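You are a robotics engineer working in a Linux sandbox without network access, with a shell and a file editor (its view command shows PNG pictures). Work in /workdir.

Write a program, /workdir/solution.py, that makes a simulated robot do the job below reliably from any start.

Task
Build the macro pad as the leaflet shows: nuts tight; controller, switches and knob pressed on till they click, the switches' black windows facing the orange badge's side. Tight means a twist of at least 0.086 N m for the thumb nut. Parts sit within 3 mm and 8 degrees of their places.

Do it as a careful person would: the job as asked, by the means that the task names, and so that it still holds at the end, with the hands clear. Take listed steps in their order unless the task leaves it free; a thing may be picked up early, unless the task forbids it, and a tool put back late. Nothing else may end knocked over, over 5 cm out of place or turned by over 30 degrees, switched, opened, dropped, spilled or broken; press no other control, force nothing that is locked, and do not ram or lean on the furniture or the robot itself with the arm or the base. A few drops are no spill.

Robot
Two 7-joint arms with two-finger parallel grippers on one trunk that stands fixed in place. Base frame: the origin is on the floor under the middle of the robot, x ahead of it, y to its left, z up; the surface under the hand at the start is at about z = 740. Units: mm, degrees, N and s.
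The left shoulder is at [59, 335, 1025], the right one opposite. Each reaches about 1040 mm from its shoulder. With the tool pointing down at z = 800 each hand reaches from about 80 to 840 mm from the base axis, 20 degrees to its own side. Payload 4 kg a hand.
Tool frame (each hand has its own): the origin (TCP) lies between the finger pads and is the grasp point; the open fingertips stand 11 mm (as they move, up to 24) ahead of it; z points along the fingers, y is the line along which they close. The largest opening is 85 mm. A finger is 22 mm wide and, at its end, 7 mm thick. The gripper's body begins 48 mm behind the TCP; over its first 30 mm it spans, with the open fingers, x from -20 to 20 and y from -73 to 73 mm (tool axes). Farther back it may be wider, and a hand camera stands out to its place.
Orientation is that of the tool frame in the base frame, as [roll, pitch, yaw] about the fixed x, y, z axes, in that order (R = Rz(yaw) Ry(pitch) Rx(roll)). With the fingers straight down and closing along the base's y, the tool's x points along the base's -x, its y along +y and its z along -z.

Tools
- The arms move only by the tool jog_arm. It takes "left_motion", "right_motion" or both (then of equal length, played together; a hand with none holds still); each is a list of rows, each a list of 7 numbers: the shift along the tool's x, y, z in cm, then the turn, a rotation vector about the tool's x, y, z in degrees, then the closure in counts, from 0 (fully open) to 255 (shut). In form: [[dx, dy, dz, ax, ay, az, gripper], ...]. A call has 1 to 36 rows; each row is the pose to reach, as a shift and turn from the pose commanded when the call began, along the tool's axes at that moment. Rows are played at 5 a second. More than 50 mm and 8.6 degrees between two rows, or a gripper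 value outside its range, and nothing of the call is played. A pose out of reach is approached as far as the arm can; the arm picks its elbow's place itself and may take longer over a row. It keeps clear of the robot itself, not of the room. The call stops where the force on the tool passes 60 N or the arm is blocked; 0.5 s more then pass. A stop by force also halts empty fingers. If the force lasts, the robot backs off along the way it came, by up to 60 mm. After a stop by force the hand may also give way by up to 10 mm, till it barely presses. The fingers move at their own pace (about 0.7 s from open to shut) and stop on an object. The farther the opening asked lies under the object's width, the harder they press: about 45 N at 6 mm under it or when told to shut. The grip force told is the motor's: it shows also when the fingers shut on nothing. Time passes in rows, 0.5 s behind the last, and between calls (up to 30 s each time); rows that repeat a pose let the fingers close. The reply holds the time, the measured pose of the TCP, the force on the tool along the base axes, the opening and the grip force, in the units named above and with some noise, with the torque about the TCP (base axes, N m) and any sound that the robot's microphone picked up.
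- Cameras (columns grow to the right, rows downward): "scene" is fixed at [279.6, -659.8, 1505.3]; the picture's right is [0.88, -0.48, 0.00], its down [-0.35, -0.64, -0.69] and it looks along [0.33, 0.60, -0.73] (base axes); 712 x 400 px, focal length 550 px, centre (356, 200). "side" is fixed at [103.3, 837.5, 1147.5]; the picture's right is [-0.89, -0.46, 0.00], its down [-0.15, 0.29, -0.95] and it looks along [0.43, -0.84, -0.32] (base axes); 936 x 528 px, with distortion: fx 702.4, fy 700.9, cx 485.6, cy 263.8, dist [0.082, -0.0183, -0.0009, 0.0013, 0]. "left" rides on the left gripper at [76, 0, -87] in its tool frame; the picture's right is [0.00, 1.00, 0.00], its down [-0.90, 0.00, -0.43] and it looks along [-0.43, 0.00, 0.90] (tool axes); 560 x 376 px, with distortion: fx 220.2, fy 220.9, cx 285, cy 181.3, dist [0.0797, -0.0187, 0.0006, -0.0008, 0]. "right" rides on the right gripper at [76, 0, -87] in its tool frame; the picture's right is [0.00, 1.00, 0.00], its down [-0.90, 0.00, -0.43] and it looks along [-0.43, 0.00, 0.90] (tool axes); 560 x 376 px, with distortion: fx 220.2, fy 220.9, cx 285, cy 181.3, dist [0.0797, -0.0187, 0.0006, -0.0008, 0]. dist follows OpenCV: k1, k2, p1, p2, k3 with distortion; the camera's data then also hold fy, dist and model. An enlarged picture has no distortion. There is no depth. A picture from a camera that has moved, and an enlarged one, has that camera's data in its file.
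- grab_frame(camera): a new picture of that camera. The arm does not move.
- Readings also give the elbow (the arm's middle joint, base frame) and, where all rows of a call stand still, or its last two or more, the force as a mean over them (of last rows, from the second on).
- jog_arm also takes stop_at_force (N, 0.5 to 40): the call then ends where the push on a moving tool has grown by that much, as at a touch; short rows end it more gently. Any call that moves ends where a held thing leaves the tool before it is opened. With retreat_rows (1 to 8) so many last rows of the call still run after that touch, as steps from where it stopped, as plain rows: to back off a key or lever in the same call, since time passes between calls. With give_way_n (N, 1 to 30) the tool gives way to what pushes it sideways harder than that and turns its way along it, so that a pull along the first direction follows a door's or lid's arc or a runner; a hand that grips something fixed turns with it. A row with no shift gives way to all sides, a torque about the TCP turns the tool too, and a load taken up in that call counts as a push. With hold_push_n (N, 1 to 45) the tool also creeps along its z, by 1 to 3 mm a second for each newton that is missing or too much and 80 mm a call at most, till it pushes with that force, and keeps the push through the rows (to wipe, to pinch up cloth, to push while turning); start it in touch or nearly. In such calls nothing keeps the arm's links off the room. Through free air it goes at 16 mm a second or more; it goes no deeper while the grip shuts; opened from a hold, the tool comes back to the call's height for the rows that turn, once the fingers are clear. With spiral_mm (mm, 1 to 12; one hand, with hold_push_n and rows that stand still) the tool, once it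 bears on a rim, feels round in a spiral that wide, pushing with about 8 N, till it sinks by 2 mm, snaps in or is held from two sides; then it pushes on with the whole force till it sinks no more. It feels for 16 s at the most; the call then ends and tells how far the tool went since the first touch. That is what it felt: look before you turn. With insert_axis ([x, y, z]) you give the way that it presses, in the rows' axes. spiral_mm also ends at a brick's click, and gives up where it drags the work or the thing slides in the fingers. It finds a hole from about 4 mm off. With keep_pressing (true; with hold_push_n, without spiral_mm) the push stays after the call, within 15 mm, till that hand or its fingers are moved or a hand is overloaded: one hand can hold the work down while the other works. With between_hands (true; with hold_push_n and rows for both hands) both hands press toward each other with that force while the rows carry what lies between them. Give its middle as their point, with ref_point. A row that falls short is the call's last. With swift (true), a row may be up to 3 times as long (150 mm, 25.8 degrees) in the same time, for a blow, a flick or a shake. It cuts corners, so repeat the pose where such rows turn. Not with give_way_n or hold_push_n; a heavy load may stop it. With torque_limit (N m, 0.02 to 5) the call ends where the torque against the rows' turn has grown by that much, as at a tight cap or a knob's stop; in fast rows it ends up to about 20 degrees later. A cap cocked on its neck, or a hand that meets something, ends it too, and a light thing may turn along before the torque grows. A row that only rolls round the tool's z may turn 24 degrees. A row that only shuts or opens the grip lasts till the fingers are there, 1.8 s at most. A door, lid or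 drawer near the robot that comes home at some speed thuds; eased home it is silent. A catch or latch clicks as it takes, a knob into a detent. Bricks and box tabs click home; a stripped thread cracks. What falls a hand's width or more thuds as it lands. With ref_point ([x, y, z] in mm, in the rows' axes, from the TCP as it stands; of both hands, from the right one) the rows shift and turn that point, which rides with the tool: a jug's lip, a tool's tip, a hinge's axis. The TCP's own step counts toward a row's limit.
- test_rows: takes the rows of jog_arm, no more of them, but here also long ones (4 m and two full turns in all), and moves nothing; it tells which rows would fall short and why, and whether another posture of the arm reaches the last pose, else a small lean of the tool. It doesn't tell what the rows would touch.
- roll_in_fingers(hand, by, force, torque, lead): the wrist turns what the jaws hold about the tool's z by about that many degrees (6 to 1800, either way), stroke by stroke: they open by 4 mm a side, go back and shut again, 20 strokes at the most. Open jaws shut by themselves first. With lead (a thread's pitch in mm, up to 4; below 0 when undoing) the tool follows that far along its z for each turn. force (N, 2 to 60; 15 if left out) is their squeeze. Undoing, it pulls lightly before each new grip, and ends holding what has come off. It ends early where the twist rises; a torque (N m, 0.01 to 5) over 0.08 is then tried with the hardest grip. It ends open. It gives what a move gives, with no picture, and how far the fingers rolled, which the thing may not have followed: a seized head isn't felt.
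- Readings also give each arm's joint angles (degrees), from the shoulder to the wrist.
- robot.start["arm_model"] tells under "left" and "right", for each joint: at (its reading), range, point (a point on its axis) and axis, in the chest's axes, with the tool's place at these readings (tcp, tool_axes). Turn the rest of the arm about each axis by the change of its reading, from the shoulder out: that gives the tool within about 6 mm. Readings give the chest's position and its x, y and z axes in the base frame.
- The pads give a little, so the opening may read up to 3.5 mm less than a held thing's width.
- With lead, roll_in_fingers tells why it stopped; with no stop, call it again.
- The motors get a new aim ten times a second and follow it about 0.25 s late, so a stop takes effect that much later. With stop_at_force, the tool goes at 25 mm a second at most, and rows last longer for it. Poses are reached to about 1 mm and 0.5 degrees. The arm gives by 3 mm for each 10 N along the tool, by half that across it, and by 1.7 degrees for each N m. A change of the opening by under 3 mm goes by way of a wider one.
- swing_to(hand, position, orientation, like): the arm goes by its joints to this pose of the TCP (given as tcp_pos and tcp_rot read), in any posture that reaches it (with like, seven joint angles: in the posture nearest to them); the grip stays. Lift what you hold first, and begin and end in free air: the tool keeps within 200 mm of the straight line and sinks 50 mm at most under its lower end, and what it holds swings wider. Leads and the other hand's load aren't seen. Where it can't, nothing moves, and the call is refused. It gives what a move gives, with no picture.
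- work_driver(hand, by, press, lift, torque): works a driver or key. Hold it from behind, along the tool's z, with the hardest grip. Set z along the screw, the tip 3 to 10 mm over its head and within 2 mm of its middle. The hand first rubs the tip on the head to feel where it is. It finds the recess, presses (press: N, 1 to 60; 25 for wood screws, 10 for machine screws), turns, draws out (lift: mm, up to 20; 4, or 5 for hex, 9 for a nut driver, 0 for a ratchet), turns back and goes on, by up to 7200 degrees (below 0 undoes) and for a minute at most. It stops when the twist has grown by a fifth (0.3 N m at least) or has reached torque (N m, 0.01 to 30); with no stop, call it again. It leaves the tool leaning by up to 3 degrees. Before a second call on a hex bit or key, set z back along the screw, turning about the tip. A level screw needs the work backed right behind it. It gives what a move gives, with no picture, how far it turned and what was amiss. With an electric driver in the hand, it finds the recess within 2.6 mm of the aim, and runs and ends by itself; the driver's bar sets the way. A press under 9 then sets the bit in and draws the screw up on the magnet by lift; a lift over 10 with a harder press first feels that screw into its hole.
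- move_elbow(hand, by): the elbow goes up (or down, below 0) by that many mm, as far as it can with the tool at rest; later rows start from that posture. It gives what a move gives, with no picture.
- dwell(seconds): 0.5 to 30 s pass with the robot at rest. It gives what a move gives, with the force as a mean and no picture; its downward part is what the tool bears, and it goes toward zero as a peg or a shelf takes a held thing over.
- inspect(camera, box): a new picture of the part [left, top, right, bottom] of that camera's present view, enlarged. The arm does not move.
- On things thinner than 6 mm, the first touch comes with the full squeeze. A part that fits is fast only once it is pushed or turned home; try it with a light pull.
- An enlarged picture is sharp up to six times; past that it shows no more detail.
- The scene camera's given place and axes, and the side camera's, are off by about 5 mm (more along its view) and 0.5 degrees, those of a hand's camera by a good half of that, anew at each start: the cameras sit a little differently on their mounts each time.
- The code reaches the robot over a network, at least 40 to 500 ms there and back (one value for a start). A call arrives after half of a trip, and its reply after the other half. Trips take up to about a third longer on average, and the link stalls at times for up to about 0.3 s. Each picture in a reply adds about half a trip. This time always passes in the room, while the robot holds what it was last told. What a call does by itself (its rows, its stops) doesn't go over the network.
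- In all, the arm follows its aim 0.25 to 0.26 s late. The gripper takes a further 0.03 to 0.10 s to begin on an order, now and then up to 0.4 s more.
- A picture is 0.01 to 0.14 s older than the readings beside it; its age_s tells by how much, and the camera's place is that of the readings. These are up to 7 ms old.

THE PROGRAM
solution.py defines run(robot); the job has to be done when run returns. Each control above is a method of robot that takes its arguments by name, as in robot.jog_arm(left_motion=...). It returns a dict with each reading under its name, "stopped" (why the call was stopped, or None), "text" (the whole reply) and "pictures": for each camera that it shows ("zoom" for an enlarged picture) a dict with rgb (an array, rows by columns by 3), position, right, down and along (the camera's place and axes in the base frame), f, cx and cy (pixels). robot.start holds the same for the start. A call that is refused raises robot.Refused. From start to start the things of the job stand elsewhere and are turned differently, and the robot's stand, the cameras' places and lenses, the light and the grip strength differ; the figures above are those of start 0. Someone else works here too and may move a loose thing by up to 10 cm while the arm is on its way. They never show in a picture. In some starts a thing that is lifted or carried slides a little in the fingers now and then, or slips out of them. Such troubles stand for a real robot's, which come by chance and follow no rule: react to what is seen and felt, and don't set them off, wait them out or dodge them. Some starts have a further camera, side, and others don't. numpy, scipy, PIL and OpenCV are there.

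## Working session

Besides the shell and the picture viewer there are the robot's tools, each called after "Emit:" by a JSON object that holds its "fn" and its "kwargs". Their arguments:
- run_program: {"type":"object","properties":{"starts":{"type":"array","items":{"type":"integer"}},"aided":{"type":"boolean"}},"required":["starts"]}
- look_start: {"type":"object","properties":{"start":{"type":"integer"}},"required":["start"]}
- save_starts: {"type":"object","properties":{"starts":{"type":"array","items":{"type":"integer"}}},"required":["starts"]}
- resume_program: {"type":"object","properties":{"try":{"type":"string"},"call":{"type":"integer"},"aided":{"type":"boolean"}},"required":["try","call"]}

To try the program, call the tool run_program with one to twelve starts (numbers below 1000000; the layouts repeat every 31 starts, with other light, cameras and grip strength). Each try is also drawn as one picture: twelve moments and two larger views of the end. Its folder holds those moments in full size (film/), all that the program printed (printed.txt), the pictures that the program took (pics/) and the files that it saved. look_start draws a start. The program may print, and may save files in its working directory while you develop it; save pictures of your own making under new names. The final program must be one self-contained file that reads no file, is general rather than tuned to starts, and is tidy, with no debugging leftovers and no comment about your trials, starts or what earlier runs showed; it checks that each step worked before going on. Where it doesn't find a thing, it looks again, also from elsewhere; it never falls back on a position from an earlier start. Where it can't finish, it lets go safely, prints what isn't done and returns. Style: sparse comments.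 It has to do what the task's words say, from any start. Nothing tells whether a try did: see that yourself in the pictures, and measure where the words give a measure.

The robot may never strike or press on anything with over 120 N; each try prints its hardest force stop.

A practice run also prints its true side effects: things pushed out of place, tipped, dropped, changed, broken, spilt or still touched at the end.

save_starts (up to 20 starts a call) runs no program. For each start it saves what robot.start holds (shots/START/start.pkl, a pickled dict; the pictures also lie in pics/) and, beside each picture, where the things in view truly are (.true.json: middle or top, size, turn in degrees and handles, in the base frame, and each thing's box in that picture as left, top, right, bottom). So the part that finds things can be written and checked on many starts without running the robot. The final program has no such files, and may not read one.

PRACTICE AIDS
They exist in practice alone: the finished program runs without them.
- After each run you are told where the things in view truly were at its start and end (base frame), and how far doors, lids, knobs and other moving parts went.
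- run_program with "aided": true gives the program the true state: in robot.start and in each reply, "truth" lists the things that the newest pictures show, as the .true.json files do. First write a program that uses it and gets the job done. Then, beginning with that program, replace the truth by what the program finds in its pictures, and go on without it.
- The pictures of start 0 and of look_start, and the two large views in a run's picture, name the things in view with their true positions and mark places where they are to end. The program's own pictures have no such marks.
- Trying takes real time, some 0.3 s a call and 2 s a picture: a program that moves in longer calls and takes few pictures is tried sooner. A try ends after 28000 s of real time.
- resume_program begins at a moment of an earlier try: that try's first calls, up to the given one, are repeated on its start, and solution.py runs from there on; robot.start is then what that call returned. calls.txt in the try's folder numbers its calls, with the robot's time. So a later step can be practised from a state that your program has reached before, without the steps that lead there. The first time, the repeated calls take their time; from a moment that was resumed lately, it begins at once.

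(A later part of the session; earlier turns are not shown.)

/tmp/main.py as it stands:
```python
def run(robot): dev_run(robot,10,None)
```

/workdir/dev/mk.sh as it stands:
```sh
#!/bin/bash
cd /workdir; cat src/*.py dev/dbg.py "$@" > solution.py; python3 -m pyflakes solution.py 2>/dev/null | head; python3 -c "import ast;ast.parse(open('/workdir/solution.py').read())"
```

Emit:
{"fn": "run_program", "kwargs": {"starts": [0,3,7,13]}}

```text
start 0: the program ran to its end; ended at 706 s after 368 calls; force stops 0; side effects: none; picture: runs/021_start0/film.png
truly, at the start (base frame, mm): steel base middle [543.0, 10.0, 754.0], turned -90.0 degrees; bottom frame middle [635.0, 303.0, 754.0], turned -78.0 degrees; pad circuit board middle [552.0, 285.0, 762.0], turned -78.0 degrees; spacer frame middle [469.0, 267.0, 754.0], turned -78.0 degrees; switch plate middle [718.0, 320.0, 753.0], turned -78.0 degrees; thumb nut middle [451.0, 21.0, 745.0], turned 120.0 degrees; thumb nut middle [390.0, -246.0, 745.0], turned 106.0 degrees; thumb nut middle [669.0, -313.0, 750.0], turned -146.0 degrees; thumb nut middle [344.0, -45.0, 745.0], turned 126.0 degrees; plug-in controller middle [626.0, -178.0, 750.0], turned 85.0 degrees; pad switch middle [630.0, -39.0, 747.0], turned -107.0 degrees; pad switch middle [640.0, 101.0, 747.0], turned -43.0 degrees; pad switch middle [706.0, -302.0, 751.0], turned 165.0 degrees; pad switch middle [537.0, -279.0, 755.0], turned 64.0 degrees; pad switch middle [476.0, -29.0, 747.0], turned 90.0 degrees; pad switch middle [670.0, -357.0, 747.0], turned 162.0 degrees
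truly, at the end (base frame, mm): steel base middle [543.0, 10.0, 754.0], turned -90.0 degrees; bottom frame middle [543.0, 9.0, 752.0], turned -90.0 degrees; pad circuit board middle [389.0, 77.0, 750.0], turned -90.0 degrees; spacer frame middle [469.0, 267.0, 754.0], turned -78.0 degrees; switch plate middle [718.0, 320.0, 753.0], turned -78.0 degrees; thumb nut middle [451.0, 21.0, 745.0], turned 120.0 degrees; thumb nut middle [390.0, -246.0, 745.0], turned 106.0 degrees; thumb nut middle [669.0, -313.0, 750.0], turned -146.0 degrees; thumb nut middle [344.0, -45.0, 745.0], turned 126.0 degrees; plug-in controller middle [626.0, -178.0, 750.0], turned 85.0 degrees; pad switch middle [630.0, -39.0, 747.0], turned -107.0 degrees; pad switch middle [640.0, 101.0, 747.0], turned -43.0 degrees; pad switch middle [706.0, -302.0, 751.0], turned 165.0 degrees; pad switch middle [537.0, -279.0, 755.0], turned 64.0 degrees; pad switch middle [476.0, -29.0, 747.0], turned 90.0 degrees; pad switch middle [670.0, -357.0, 747.0], turned 162.0 degrees
.3> scores [0.92, 0.64] from guess [ 0.33 -0.06 -0.52]
[328 623s] spacer frame chart (0.77, 0.91, <[468.8  267.58 751.8 ] tilt 0.1 yaw -77.9>)
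[328 623s] switch plate chart (0.65, 0.88, <[718.15 320.31 752.26] tilt 1.1 yaw -77.9>)
[328 623s] grip left final cost 0.0 23.26 lean 0.29 at [ 0.   0.  -1.8] crowd 0.0
[331 635s] took False -1.02 opening 47.1 force 2.9 off [ 1.01 -1.15 -3.98]
circuit board: the fingers did not get the circuit board
[333 638s] TROUBLE the fingers did not get the circuit board
[357 678s] pad <[ 0.25 -0.14 -0.09] tilt 0.0 yaw -0.3> 0.93
[357 678s] circuit board chart (0.81, 0.93, <[389.75  78.13 740.07] tilt 0.3 yaw -90.3>)
[361 686s] circuit board <[389.77  78.1  740.58] tilt 0.5 yaw -90.4> scores [0.93, 0.63] from guess [ 0.01 -0.03  0.51]
[361 686s] spacer frame chart (0.76, 0.89, <[468.73 267.4  752.51] tilt 0.2 yaw -78.1>)
[361 686s] switch plate chart (0.65, 0.89, <[717.92 320.24 752.32] tilt 0.8 yaw -78.0>)
[361 686s] grip left final cost 1.58 24.77 lean 0.47 at [-20.    0.   -1.8] crowd 0.0
[364 698s] took False -0.54 opening 46.7 force 1.2 off [ 0.84 -1.62 -3.97]
circuit board: the fingers did not get the circuit board
[366 702s] TROUBLE the fingers did not get the circuit board
LEFT ['circuit board', 'spacer frame', 'switch plate', 'survey of the small parts', 'thumb nut 1', 'thumb nut 2', 'thumb nut 3', 'thumb nut 4', 'controller', 'green switch 1', 'green switch 2', 'yellow switch 1', 'yellow switch 2', 'yellow switch 3', 'yellow switch 4', 'yellow switch 5', 'yellow switch 6', 'yellow switch 7', 'yellow switch 8', 'knob']
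[368 706s] END

start 3: the program ran to its end; ended at 616 s after 345 calls; force stops 0; side effects: none; picture: runs/021_start3/film.png
truly, at the start (base frame, mm): steel base middle [648.0, 78.0, 754.0], turned -177.0 degrees; bottom frame middle [665.0, 344.0, 754.0], turned -106.0 degrees; pad circuit board middle [830.0, 253.0, 758.0], turned -30.0 degrees; spacer frame middle [502.0, 390.0, 754.0], turned -106.0 degrees; switch plate middle [747.0, 321.0, 753.0], turned -106.0 degrees; thumb nut middle [498.0, 164.0, 745.0], turned -88.0 degrees; thumb nut middle [408.0, -135.0, 745.0], turned -67.0 degrees; thumb nut middle [724.0, -13.0, 745.0], turned 163.0 degrees; thumb nut middle [666.0, 0.0, 745.0], turned 71.0 degrees; plug-in controller middle [745.0, -231.0, 750.0], turned -27.0 degrees; pad switch middle [475.0, 116.0, 747.0], turned 91.0 degrees; pad switch middle [445.0, -145.0, 747.0], turned 33.0 degrees; pad switch middle [494.0, 34.0, 747.0], turned -141.0 degrees; pad switch middle [518.0, -146.0, 747.0], turned -141.0 degrees; pad switch middle [530.0, -258.0, 747.0], turned 51.0 degrees; pad switch middle [525.0, -48.0, 747.0], turned -2.0 degrees
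truly, at the end (base frame, mm): steel base middle [398.0, 4.0, 754.0], turned -102.0 degrees; bottom frame middle [398.0, 4.0, 752.0], turned -102.0 degrees; pad circuit board middle [601.0, 214.0, 750.0], turned -46.0 degrees; spacer frame middle [502.0, 390.0, 754.0], turned -105.0 degrees; switch plate middle [748.0, 323.0, 753.0], turned -105.0 degrees; thumb nut middle [498.0, 164.0, 745.0], turned -88.0 degrees; thumb nut middle [408.0, -135.0, 745.0], turned -67.0 degrees; thumb nut middle [724.0, -13.0, 745.0], turned 163.0 degrees; thumb nut middle [666.0, 0.0, 745.0], turned 71.0 degrees; plug-in controller middle [745.0, -231.0, 750.0], turned -27.0 degrees; pad switch middle [475.0, 116.0, 747.0], turned 91.0 degrees; pad switch middle [445.0, -145.0, 747.0], turned 33.0 degrees; pad switch middle [494.0, 34.0, 747.0], turned -141.0 degrees; pad switch middle [518.0, -146.0, 747.0], turned -141.0 degrees; pad switch middle [530.0, -258.0, 747.0], turned 51.0 degrees; pad switch middle [525.0, -48.0, 747.0], turned -2.0 degrees
cores [0.93, 0.62] from guess [ 0.15 -0.21 -0.56]
[305 535s] spacer frame chart (0.75, 0.92, <[502.1  390.3  751.55] tilt 1.0 yaw -105.3>)
[305 535s] switch plate chart (0.67, 0.86, <[747.96 323.43 751.34] tilt 1.1 yaw -105.3>)
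[305 535s] grip left final cost 1.58 26.24 lean 0.48 at [-20.    0.   -1.8] crowd 0.0
[308 552s] took False -0.14 opening 46.0 force 0.6 off [ 0.87 -1.69 -4.17]
circuit board: the fingers did not get the circuit board
[310 555s] TROUBLE the fingers did not get the circuit board
[334 588s] pad <[ 0.17  0.17 -0.2 ] tilt 0.0 yaw -0.1> 0.94
[334 588s] circuit board chart (0.82, 0.89, <[599.98 213.79 740.15] tilt 0.7 yaw -45.4>)
[338 596s] circuit board <[600.17 213.71 740.21] tilt 0.3 yaw -45.4> scores [0.94, 0.62] from guess [ 0.19 -0.08  0.06]
[338 596s] spacer frame chart (0.75, 0.92, <[502.06 390.28 751.  ] tilt 1.4 yaw -105.3>)
[338 596s] switch plate chart (0.67, 0.87, <[747.62 322.8  751.71] tilt 0.9 yaw -105.3>)
[338 596s] grip left final cost 1.58 26.44 lean 0.29 at [20.   0.  -1.8] crowd 0.0
[341 608s] took False -0.43 opening 46.2 force 0.5 off [ 1.2  -1.27 -4.18]
circuit board: the fingers did not get the circuit board
[343 611s] TROUBLE the fingers did not get the circuit board
LEFT ['circuit board', 'spacer frame', 'switch plate', 'survey of the small parts', 'thumb nut 1', 'thumb nut 2', 'thumb nut 3', 'thumb nut 4', 'controller', 'green switch 1', 'green switch 2', 'yellow switch 1', 'yellow switch 2', 'yellow switch 3', 'yellow switch 4', 'yellow switch 5', 'yellow switch 6', 'yellow switch 7', 'yellow switch 8', 'knob']
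[345 616s] END

start 7: the program ran to its end; ended at 835 s after 438 calls; force stops 0; side effects: none; picture: runs/021_start7/film.png
truly, at the start (base frame, mm): steel base middle [694.0, 30.0, 754.0], turned 61.0 degrees; bottom frame middle [770.0, 256.0, 754.0], turned -89.0 degrees; pad circuit board middle [572.0, 3.0, 750.0], turned 84.0 degrees; spacer frame middle [600.0, 254.0, 754.0], turned -89.0 degrees; switch plate middle [855.0, 257.0, 753.0], turned -89.0 degrees; thumb nut middle [650.0, -233.0, 749.0], turned -103.0 degrees; thumb nut middle [502.0, 120.0, 745.0], turned -152.0 degrees; thumb nut middle [356.0, -106.0, 745.0], turned -147.0 degrees; thumb nut middle [692.0, -92.0, 745.0], turned 41.0 degrees; plug-in controller middle [435.0, -6.0, 746.0], turned 155.0 degrees; pad switch middle [688.0, -247.0, 751.0], turned 52.0 degrees; pad switch middle [717.0, -145.0, 751.0], turned 98.0 degrees; pad switch middle [494.0, -61.0, 747.0], turned -180.0 degrees; pad switch middle [503.0, -206.0, 755.0], turned 81.0 degrees; pad switch middle [643.0, -159.0, 751.0], turned 6.0 degrees; pad switch middle [479.0, 74.0, 747.0], turned -35.0 degrees
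truly, at the end (base frame, mm): steel base middle [412.0, 116.0, 754.0], turned 61.0 degrees; bottom frame middle [413.0, 117.0, 752.0], turned 61.0 degrees; pad circuit board middle [621.0, -28.0, 750.0], turned 63.0 degrees; spacer frame middle [600.0, 255.0, 754.0], turned -90.0 degrees; switch plate middle [855.0, 257.0, 753.0], turned -89.0 degrees; thumb nut middle [650.0, -233.0, 749.0], turned -103.0 degrees; thumb nut middle [502.0, 120.0, 745.0], turned -152.0 degrees; thumb nut middle [356.0, -106.0, 745.0], turned -147.0 degrees; thumb nut middle [692.0, -92.0, 745.0], turned 41.0 degrees; plug-in controller middle [435.0, -6.0, 746.0], turned 155.0 degrees; pad switch middle [688.0, -247.0, 751.0], turned 52.0 degrees; pad switch middle [717.0, -145.0, 751.0], turned 98.0 degrees; pad switch middle [494.0, -61.0, 747.0], turned -180.0 degrees; pad switch middle [503.0, -206.0, 755.0], turned 81.0 degrees; pad switch middle [643.0, -159.0, 751.0], turned 6.0 degrees; pad switch middle [479.0, 74.0, 747.0], turned -35.0 degrees
w 62.5> scores [0.92, 0.61] from guess [-0.19  0.43 -0.53]
[397 750s] spacer frame chart (0.78, 0.92, <[600.31 254.67 751.67] tilt 0.2 yaw -89.6>)
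[397 750s] switch plate chart (0.69, 0.76, <[855.16 256.51 751.51] tilt 1.7 yaw -89.2>)
[397 750s] grip right final cost 3.17 6.27 lean 0.06 at [-40.    0.   -1.8] crowd 0.0
[400 761s] took False 0.63 opening 46.5 force 0.1 off [ 0.8   0.14 -4.63]
circuit board: the fingers did not get the circuit board
[402 764s] TROUBLE the fingers did not get the circuit board
[426 802s] pad <[ 0.52 -0.35 -0.09] tilt 0.0 yaw 0.1> 0.96
[426 802s] circuit board chart (0.82, 0.92, <[621.05 -28.06 739.5 ] tilt 1.2 yaw 62.7>)
[431 814s] circuit board <[620.97 -28.05 739.83] tilt 0.1 yaw 62.6> scores [0.95, 0.65] from guess [-0.08  0.    0.33]
[431 814s] spacer frame chart (0.79, 0.92, <[600.04 254.7  752.86] tilt 1.2 yaw -89.5>)
[431 814s] switch plate chart (0.69, 0.74, <[854.43 256.5  752.27] tilt 2.0 yaw -89.0>)
[431 814s] grip right final cost 0.0 3.15 lean 0.12 at [ 0.   0.  -1.8] crowd 0.0
[434 826s] took False -0.02 opening 46.2 force 1.0 off [ 2.25  0.6  -4.38]
circuit board: the fingers did not get the circuit board
[436 829s] TROUBLE the fingers did not get the circuit board
LEFT ['circuit board', 'spacer frame', 'switch plate', 'survey of the small parts', 'thumb nut 1', 'thumb nut 2', 'thumb nut 3', 'thumb nut 4', 'controller', 'green switch 1', 'green switch 2', 'yellow switch 1', 'yellow switch 2', 'yellow switch 3', 'yellow switch 4', 'yellow switch 5', 'yellow switch 6', 'yellow switch 7', 'yellow switch 8', 'knob']
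[438 835s] END

start 13: the program ran to its end; ended at 670 s after 382 calls; force stops 0; side effects: none; picture: runs/021_start13/film.png
truly, at the start (base frame, mm): steel base middle [723.0, -8.0, 754.0], turned 117.0 degrees; bottom frame middle [713.0, 224.0, 754.0], turned -97.0 degrees; pad circuit board middle [628.0, 235.0, 762.0], turned -97.0 degrees; spacer frame middle [544.0, 246.0, 754.0], turned -97.0 degrees; switch plate middle [797.0, 213.0, 753.0], turned -97.0 degrees; thumb nut middle [422.0, -77.0, 745.0], turned -19.0 degrees; thumb nut middle [515.0, 22.0, 745.0], turned -102.0 degrees; thumb nut middle [519.0, -82.0, 745.0], turned -177.0 degrees; thumb nut middle [683.0, -254.0, 749.0], turned -74.0 degrees; plug-in controller middle [539.0, -25.0, 746.0], turned -78.0 degrees; pad switch middle [850.0, -401.0, 747.0], turned 35.0 degrees; pad switch middle [750.0, -137.0, 747.0], turned 101.0 degrees; pad switch middle [508.0, -208.0, 747.0], turned 138.0 degrees; pad switch middle [750.0, -275.0, 751.0], turned -4.0 degrees; pad switch middle [616.0, -90.0, 747.0], turned -158.0 degrees; pad switch middle [630.0, -303.0, 747.0], turned -84.0 degrees
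truly, at the end (base frame, mm): steel base middle [434.0, 33.0, 754.0], turned 117.0 degrees; bottom frame middle [434.0, 34.0, 752.0], turned 117.0 degrees; pad circuit board middle [456.0, 252.0, 750.0], turned 87.0 degrees; spacer frame middle [544.0, 246.0, 754.0], turned -97.0 degrees; switch plate middle [797.0, 213.0, 753.0], turned -97.0 degrees; thumb nut middle [422.0, -77.0, 745.0], turned -19.0 degrees; thumb nut middle [515.0, 22.0, 745.0], turned -102.0 degrees; thumb nut middle [519.0, -82.0, 745.0], turned -177.0 degrees; thumb nut middle [683.0, -254.0, 749.0], turned -74.0 degrees; plug-in controller middle [539.0, -25.0, 746.0], turned -78.0 degrees; pad switch middle [850.0, -401.0, 747.0], turned 35.0 degrees; pad switch middle [750.0, -137.0, 747.0], turned 101.0 degrees; pad switch middle [508.0, -208.0, 747.0], turned 138.0 degrees; pad switch middle [750.0, -275.0, 751.0], turned -4.0 degrees; pad switch middle [616.0, -90.0, 747.0], turned -158.0 degrees; pad switch middle [630.0, -303.0, 747.0], turned -84.0 degrees
t 0.5 yaw 87.5> scores [0.93, 0.62] from guess [-0.17  0.12  0.42]
[342 593s] spacer frame chart (0.78, 0.92, <[543.85 245.99 752.09] tilt 0.6 yaw -97.3>)
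[342 593s] switch plate chart (0.68, 0.81, <[796.59 213.32 752.22] tilt 1.5 yaw -97.5>)
[342 593s] grip left final cost 0.0 23.8 lean 0.53 at [ 0.   0.  -1.8] crowd 0.0
[345 609s] took False 0.02 opening 46.6 force 0.5 off [ 0.63 -1.83 -4.04]
circuit board: the fingers did not get the circuit board
[347 612s] TROUBLE the fingers did not get the circuit board
[371 644s] pad <[ 0.06 -0.15  0.08] tilt 0.0 yaw 0.3> 0.96
[371 644s] circuit board chart (0.85, 0.88, <[454.98 252.77 739.84] tilt 0.8 yaw 87.4>)
[375 651s] circuit board <[455.05 253.   740.17] tilt 0.2 yaw 87.4> scores [0.95, 0.64] from guess [0.07 0.23 0.34]
[375 651s] spacer frame chart (0.77, 0.93, <[543.93 245.75 752.56] tilt 1.6 yaw -97.4>)
[375 651s] switch plate chart (0.67, 0.79, <[796.29 213.25 752.1 ] tilt 1.6 yaw -97.6>)
[375 651s] grip left final cost 1.58 25.36 lean 0.16 at [20.   0.  -1.8] crowd 0.0
[378 662s] took False 0.36 opening 44.2 force 3.0 off [-0.81 -1.15 -4.87]
circuit board: the fingers did not get the circuit board
[380 665s] TROUBLE the fingers did not get the circuit board
LEFT ['circuit board', 'spacer frame', 'switch plate', 'survey of the small parts', 'thumb nut 1', 'thumb nut 2', 'thumb nut 3', 'thumb nut 4', 'controller', 'green switch 1', 'green switch 2', 'yellow switch 1', 'yellow switch 2', 'yellow switch 3', 'yellow switch 4', 'yellow switch 5', 'yellow switch 6', 'yellow switch 7', 'yellow switch 8', 'knob']
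[382 670s] END
```

```bash
cd /workdir; ls; wc -l src/*.py dev/*.py; ls runs | tail -20; cat dev/go.sh
```

```text
dev
pics
runs
shots
solution.py
src
start0
   434 src/a_core.py
   410 src/b_fit.py
    66 src/c_parts.py
   220 src/d_chart.py
    86 src/e_grips.py
   206 src/f_hands.py
   505 src/g_job.py
    44 dev/ba0.py
    43 dev/ba1.py
    97 dev/base.py
   109 dev/dbg.py
    19 dev/e1.py
    23 dev/e2.py
    89 dev/e3.py
    73 dev/e3lib.py
    17 dev/e4.py
    19 dev/e5.py
    87 dev/env.py
    78 dev/mock.py
    16 dev/mont.py
    24 dev/t.py
     4 dev/t2.py
     8 dev/t3.py
    13 dev/t4.py
     7 dev/truth.py
  2697 total
012_start10
013_start0
013_start10
014_start0
015_start0
016_start0
017_start0
018_start0
019_start32
019_start34
019_start38
019_start43
020_start36
020_start39
020_start40
020_start44
021_start0
021_start13
021_start3
021_start7
#!/bin/bash
# usage: go.sh STOP [RUN STEP]
cd /workdir
if [ -n "$2" ]; then R="('$2',$3)"; else R=None; fi
echo "def run(robot): dev_run(robot,$1,$R)" > /tmp/main.py; dev/mk.sh /tmp/main.py
[ -n "$2" ] && grep "STEP $3 " runs/$2/printed.txt
exit 0
```

```bash
cd /workdir; cat src/a_core.py
```

```text
"""Builds the macro pad: four plates, four thumb nuts, controller, ten switches and the knob."""
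import math
from collections import namedtuple
from functools import partial
from itertools import product

import cv2
import numpy as np
from scipy.optimize import least_squares
from scipy.spatial import ConvexHull
from scipy.spatial.transform import Rotation

EX, EY, EZ = np.eye(3)
CAM_AT = np.array([76.0, 0.0, -87.0])
CAM_AXES = np.array([[0, 1, 0], [-0.90225, 0, -0.43121], [-0.43121, 0, 0.90225]])
TOOL_DOWN = np.diag([-1.0, 1.0, -1.0])
UPPER_ARM, FOREARM, WRIST = 421.0, 314.5, 309.5
REACH = 726.0
EASY_POSTURE = [-15, 25, -20, 110, 10, 50, 150]


class Setback(Exception):
    """A step did not work out and may be tried again."""


# ---------------------------------------------------------------- geometry

def vec(*v):
    return np.array(v, float)


def norm(v):
    return float(np.linalg.norm(v))


def unit(v):
    return np.asarray(v, float) / (np.linalg.norm(v, axis=-1, keepdims=True) + 1e-12)


def turn(v):
    return cv2.Rodrigues(np.radians(np.asarray(v, float)))[0]


def rotvec(R):
    return Rotation.from_matrix(R).as_rotvec(degrees=True)


def rz(deg):
    return turn([0, 0, deg])


def wrap(deg, period=360.0):
    return (deg + period / 2) % period - period / 2


def angle(a, b):
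    return math.degrees(math.atan2(norm(np.cross(a, b)), float(np.dot(a, b))))


def swing(a, b):
    """The shortest turn that takes direction a to b."""
    axis = np.cross(a, b)
    if norm(axis) < 1e-9:
        axis = np.cross(a, EX if abs(a[0]) < 0.9 else EY)
    return turn(unit(axis) * angle(a, b))


def bearing(v):
    return math.degrees(math.atan2(v[1], v[0]))


class Pose:
    def __init__(self, p, R=None):
        self.p = np.array(p, float)
        self.R = np.eye(3) if R is None else np.array(R, float)

    def __matmul__(self, other):
        return Pose(self.p + self.R @ other.p, self.R @ other.R)

    def __call__(self, points):
        return np.asarray(points, float) @ self.R.T + self.p

    def inv(self):
        return Pose(-self.R.T @ self.p, self.R.T)

    def moved(self, d):
        return Pose(self.p + d, self.R)

    def raised(self, dz):
        return self.moved(EZ * dz)

    def at_height(self, z):
        return self.raised(z - self.p[2])

    @property
    def tilt(self):
        return angle(self.R[:, 2], EZ)

    @property
    def yaw(self):
        return bearing((swing(self.R[:, 2], EZ) @ self.R)[:, 0])

    def level(self):
        return Pose(self.p, rz(self.yaw))


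def flipped(pose):
    return Pose(pose.p, pose.R @ rz(180))


def lean_of(tool):
    return angle(tool.R[:, 2], -EZ)


def tool_down(yaw, lean=0.0):
    """Fingers down, the camera's side facing away from yaw; lean swings the fingers toward yaw."""
    return rz(yaw) @ TOOL_DOWN @ turn([0, -lean, 0])


def split_tool(R):
    """A tool orientation as a yaw about the vertical and a lean (rotation vector) after it."""
    lean = swing(-EZ, R[:, 2])
    return bearing(-(lean.T @ R)[:, 0]), rotvec(lean)


def tip_ahead(opening):
    return float(np.interp(opening, [10, 18, 28, 46, 65, 75, 85], [24.1, 24.0, 23.5, 21.6, 17.5, 14.6, 10.8]))


# ---------------------------------------------------------------- cameras

class View:
    """A picture with the place of its camera."""

    def __init__(self, picture, arm=None):
        self.rgb = np.ascontiguousarray(picture["rgb"])
        self.f = vec(picture["f"], picture.get("fy") or picture["f"])
        self.c = vec(picture["cx"], picture["cy"])
        self.dist = picture.get("dist")
        self.size = vec(*self.rgb.shape[1::-1])
        self.cache = {}
        self.tool = None
        if arm is None:
            self.pos = np.array(picture["position"], float)
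            self.axes = np.array([picture[k] for k in ("right", "down", "along")], float)
        else:
            self.tool, self.opening, self.hand = arm.pose, arm.opening, arm.name
            self.mount(arm.mount)
            self.balance(arm.white)

    def balance(self, gains):
        self.rgb = np.clip(self.rgb * gains + 0.5, 0, 255).astype(np.uint8)

    def mount(self, error, slip=np.zeros(6)):
        R = turn(slip[3:]) @ self.tool.R
        self.pos = self.tool.p + slip[:3] + R @ (CAM_AT + error[:3])
        self.axes = CAM_AXES @ (R @ turn(error[3:])).T

    def project(self, points):
        d = (np.asarray(points, float) - self.pos) @ self.axes.T
        xy = d[..., :2] / np.maximum(d[..., 2:], 1e-3)
        if self.dist is not None:
            r = np.minimum((xy ** 2).sum(-1, keepdims=True), 3.0)
            xy = xy * (1 + r * (self.dist[0] + r * self.dist[1]))
        return self.c + self.f * xy

    def rays(self, uv):
        seen = xy = (np.asarray(uv, float) - self.c) / self.f
        for _ in range(0 if self.dist is None else 8):
            r = (xy ** 2).sum(-1, keepdims=True)
            xy = seen / (1 + r * (self.dist[0] + r * self.dist[1]))
        return xy @ self.axes[:2] + self.axes[2]

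    def on_level(self, uv, z):
        d = self.rays(uv)
        return self.pos + d * ((z - self.pos[2]) / d[..., 2:])

    def margin(self, uv):
        return np.minimum(uv, self.size - 1 - uv).min(-1)

    def sample(self, points, image=None):
        """The picture at a grid of points, and how far inside the picture each lies."""
        uv = self.project(points).astype(np.float32)
        image = self.rgb if image is None else image
        return cv2.remap(image, uv[..., 0], uv[..., 1], cv2.INTER_LINEAR, borderMode=cv2.BORDER_REPLICATE), self.margin(uv)


def level_grid(centre, z, step, rows, cols=None):
    x = (np.arange(rows) - (rows - 1) / 2) * step + centre[0]
    y = (np.arange(cols or rows) - ((cols or rows) - 1) / 2) * step + centre[1]
    X, Y = np.meshgrid(x, y, indexing="ij")
    return np.stack([X, Y, np.full_like(X, z)], -1)


def blur(image, sigma):
    return cv2.GaussianBlur(image, (0, 0), sigma)


def disc(radius):
    return cv2.getStructuringElement(cv2.MORPH_ELLIPSE, (2 * radius + 1, 2 * radius + 1))


def grow(mask, radius):
    return cv2.dilate(mask.astype(np.uint8), disc(radius)) > 0


def shrink(mask, radius):
    return cv2.erode(mask.astype(np.uint8), disc(radius)) > 0


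# ---------------------------------------------------------------- arms

class Link:
    """The connection to the robot, with its newest readings."""

    def __init__(self, robot):
        self.robot = robot
        self.last = robot.start

    def do(self, control, **args):
        try:
            reply = getattr(self.robot, control)(**args)
        except self.robot.Refused as refusal:
            raise Setback(f"{control} was refused: {refusal}") from None
        if "left_tcp_pos" in reply:
            self.last = reply
        return reply


class Arm:
    def __init__(self, link, name):
        self.link, self.name = link, name
        self.side = 1 if name == "left" else -1
        start = link.robot.start
        self.shoulder = vec(*start["chest position"]) + vec(59, 335 * self.side, 0)
        self.lens = start["pictures"][name]
        self.mount, self.white = np.zeros(6), np.ones(3)
        self.grip = self.opening
        self.aim, self.doubt = self.pose, 0.1
        self.load = self.held = None

    def read(self, what):
        return self.link.last[f"{self.name}_{what}"]

    @property
    def pose(self):
        return Pose(self.read("tcp_pos"), Rotation.from_euler("xyz", self.read("tcp_rot"), degrees=True).as_matrix())

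    @property
    def opening(self):
        return float(self.read("opening"))

    @property
    def force(self):
        return vec(*self.link.last.get(f"{self.name}_mean force", self.read("ft_force")))

    def forearm(self, pose):
        """The forearm's direction in the tool's axes, with the elbow up."""
        to_wrist = pose.p - pose.R[:, 2] * WRIST - self.shoulder
        d = norm(to_wrist)
        along = to_wrist / d
        near = (UPPER_ARM ** 2 - FOREARM ** 2 + d * d) / (2 * d)
        elbow = along * near + unit(EZ - along * along[2]) * math.sqrt(max(UPPER_ARM ** 2 - near ** 2, 0))
        return unit(to_wrist - elbow) @ pose.R

    def twist(self, pose):
        """How far the wrist is wound at this pose."""
        middle = 175 - self.read("joint angles")[6] if pose is self.aim else 158
        return middle + wrap(self.side * bearing(-self.forearm(pose)) - middle)

    def reaches(self, pose, spare=0.0):
        wrist = pose.p - pose.R[:, 2] * WRIST
        if not 260 < norm(wrist - self.shoulder) < REACH - spare or wrist[0] < 215 or self.side * wrist[1] < -285:
            return False
        slack = 0.4 * lean_of(pose)
        return slack - 3 <= self.twist(pose) <= 315 - slack and 24 < angle(self.forearm(pose), EZ) < 110

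    def path(self, a, b, step=45.0, spin=8.0):
        """Poses from a to b that turn the way the wrist's travel allows."""
        (yaw_a, lean_a), (yaw_b, lean_b) = split_tool(a.R), split_tool(b.R)

        def between(by, n):
            return [Pose(a.p + (b.p - a.p) * t, turn(lean_a + (lean_b - lean_a) * t) @ rz(yaw_a + by * t) @ TOOL_DOWN)
                    for t in np.arange(1, n + 1) / n]

        by, leaning = wrap(yaw_b - yaw_a), norm(lean_b - lean_a)
        if abs(by) > 20 or norm(b.p - a.p) > 80:
            twists = [self.twist(q) for q in [a] + between(by, 8)]
            by += self.side * 360 * round((twists[-1] - twists[0] - wrap(np.diff(twists)).sum()) / 360)
        return between(by, max(1, math.ceil(norm(b.p - a.p) / step), math.ceil(math.hypot(abs(by) + leaning / 2, leaning) / spin)))

    def rows(self, poses, grips):
        back = self.aim.inv()
        return [[*map(float, (back @ q).p / 10), *map(float, rotvec((back @ q).R)), float(np.clip(255 - 3 * g, 0, 255))]
                for q, g in zip(poses, grips)]

    def play(self, poses, grip=None, **options):
        """Plays poses in as many calls as needed and returns the last reply."""
        grips = list(np.broadcast_to(self.grip if grip is None else grip, len(poses)))
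        while True:
            n = 1
            while n < min(36, len(poses)) and norm(rotvec(self.aim.R.T @ poses[n].R)) < 165:
                n += 1
            reply = self.link.do("jog_arm", **{f"{self.name}_motion": self.rows(poses[:n], grips[:n])}, **options)
            self.grip = float(grips[n - 1])
            reply["short"] = "short by" in reply["text"] or "out of reach" in reply["text"]
            if reply["stopped"] or reply["short"] or "hold_push_n" in options:
                self.resync(poses[:n] if "on the row's line" in reply["text"] else None)
                if self.load and "left the tool" in reply["text"]:
                    raise Setback(f"the {self.load.name} slipped out of the fingers")
                return reply
            self.aim = poses[n - 1]
            poses, grips = poses[n:], grips[n:]
            if not poses:
                return reply

    def resync(self, line=None):
        now = self.pose
        if line is not None and norm(line[-1].p - self.aim.p) > 0.1 and norm(rotvec(line[-1].R.T @ self.aim.R)) < 0.5:
            along = unit(line[-1].p - self.aim.p)
            self.aim = self.aim.moved(along * np.dot(now.p - self.aim.p, along))
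            self.doubt += 0.05
        else:
            self.aim, self.doubt = now, 0.5

    def learn(self, distance):
        """In free air the tool scatters round its aim, the more after a long move; this shows where the aim is."""
        now = self.pose
        self.doubt += 0.004 + (distance / 1200) ** 2
        gain = self.doubt / (self.doubt + 0.45 + min(distance / 40, 3))
        self.doubt *= 1 - gain
        self.aim = Pose(self.aim.p + gain * (now.p - self.aim.p), turn(max(gain, 0.06) * rotvec(now.R @ self.aim.R.T)) @ self.aim.R)

    def move(self, *goals, grip=None, rest=0, step=45.0):
        poses, begin = [], self.aim.p
        for goal in goals:
            poses += self.path(poses[-1] if poses else self.aim, goal, step)
        reply = self.play(poses + poses[-1:] * rest, grip)
        if reply["stopped"] or (reply["short"] and norm(self.pose.p - goals[-1].p) > 6):
            raise Setback(f"the {self.name} hand did not get there: {reply['stopped'] or 'out of reach'}")
        self.learn(norm(self.aim.p - begin))

    def settle(self, goal, within=0.4, tries=4, axes=vec(1, 1, 0)):
        """Nudges the tool until it stands close to the goal."""
        for _ in range(tries):
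            off = (goal.p - self.pose.p) * axes
            if norm(off) <= within:
                return
            self.play([Pose(self.aim.p + 0.7 * off, goal.R)] * 2)

    def feel(self, goal, force, step=3.0):
        """Moves straight toward the goal and tells whether it met something on the way."""
        return bool(self.play(self.path(self.aim, goal, step), stop_at_force=force)["stopped"])

    def set_grip(self, opening, rows=2):
        self.play([self.aim] * rows, opening)

    def holds(self):
        return self.opening > self.grip + 2.5

    def untangle(self):
        """Changes to the usual posture of the joints if the arm is in another."""
        joints = self.read("joint angles")
        if min(joints[1], joints[5]) < -5 or max(abs(joints[0]), abs(joints[2]), abs(joints[4])) > 100:
            self.link.do("swing_to", hand=self.name, position=self.read("tcp_pos"), orientation=self.read("tcp_rot"), like=EASY_POSTURE)
            self.resync()

    def look(self, point=None, zoom=1.0):
        if zoom <= 1:
            return View(self.link.do("grab_frame", camera=self.name)["pictures"][self.name], self)
        whole = View(self.lens, self)
        half = whole.size / 2 / zoom
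        uv = np.clip(whole.c * vec(1, 0) if point is None else whole.project(point), half, whole.size - half)
        box = [int(round(x)) for x in (*(uv - half), *(uv + half))]
        return View(self.link.do("inspect", camera=self.name, box=box)["pictures"]["zoom"], self)


# ---------------------------------------------------------------- calibration on the table's grain

def grain(view, grid):
    grey, inside = view.sample(grid, view.rgb.astype(np.float32).mean(2))
    fine = blur(grey, 1.3) / (blur(grey, 7) + 1) - 1
    fine -= blur(fine, 7)
    busy = grow((np.abs(fine) > 0.035) | (inside < 3), 6)
    return np.where(busy, 0, fine).astype(np.float32), busy


def grain_matches(a, b, grid, reach, half=22):
    """Pixel pairs that show the same spots of the table in two pictures."""
    (fine_a, busy_a), (fine_b, busy_b) = a[1], b[1]
    pairs, pad, step = [], half + reach, grid[1, 0, 0] - grid[0, 0, 0]
    for i in range(pad, grid.shape[0] - pad, 2 * half):
        for j in range(pad, grid.shape[1] - pad, 2 * half):
            patch = np.s_[i - half:i + half + 1, j - half:j + half + 1]
            if busy_a[patch].mean() > 0.1 or busy_b[patch].mean() > 0.1:
                continue
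            score = cv2.matchTemplate(fine_b[i - pad:i + pad + 1, j - pad:j + pad + 1], fine_a[patch], cv2.TM_CCOEFF_NORMED)
            r, c = np.unravel_index(score.argmax(), score.shape)
            if score[r, c] < 0.55 or not (0 < r < 2 * reach and 0 < c < 2 * reach):
                continue
            dr, dc = (0.5 * (s[0] - s[2]) / (s[0] - 2 * s[1] + s[2]) for s in (score[r - 1:r + 2, c], score[r, c - 1:c + 2]))
            shift = vec(r + dr - reach, c + dc - reach, 0) * step
            pairs.append([a[0].project(grid[i, j]), b[0].project(grid[i, j] + shift)])
    return np.array(pairs).reshape(-1, 2, 2)


def solve_mount(views, spot, table):
    """The hand camera's error of place and direction, or None where the pictures don't tell it."""
    grid = level_grid(spot, table, 0.4, 480)
    x = np.zeros(6 + 6 * len(views))
    spread = np.r_[[3.0] * 3, [0.4] * 3, np.tile([0.13] * 3 + [0.04] * 3, len(views))]

    def place(x):
        for k, view in enumerate(views):
            view.mount(x[:6], x[6 + 6 * k:12 + 6 * k])

    for reach in (34, 6):
        place(x)
        flat = [(view, grain(view, grid)) for view in views]
        links = [(a, b, grain_matches(flat[a], flat[b], grid, reach))
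                 for a in range(len(views)) for b in range(a + 1, min(a + 4, len(views)))]
        links = [link for link in links if len(link[2]) >= 4]
        if len({k for link in links for k in link[:2]}) < len(views) - 1:
            return None

        def gaps(x):
            place(x)
            return np.concatenate([(views[a].on_level(uv[:, 0], table) - views[b].on_level(uv[:, 1], table))[:, :2].ravel()
                                   for a, b, uv in links])

        for scale in (1.5, 0.15) if reach > 10 else (0.12,):
            x = least_squares(lambda x: np.r_[np.arcsinh(gaps(x) / scale) * scale / 0.12, x / spread], x, x_scale=spread, max_nfev=15).x
    good = np.median(np.abs(gaps(x))) < 0.15
    return x[:6] if good else None
```

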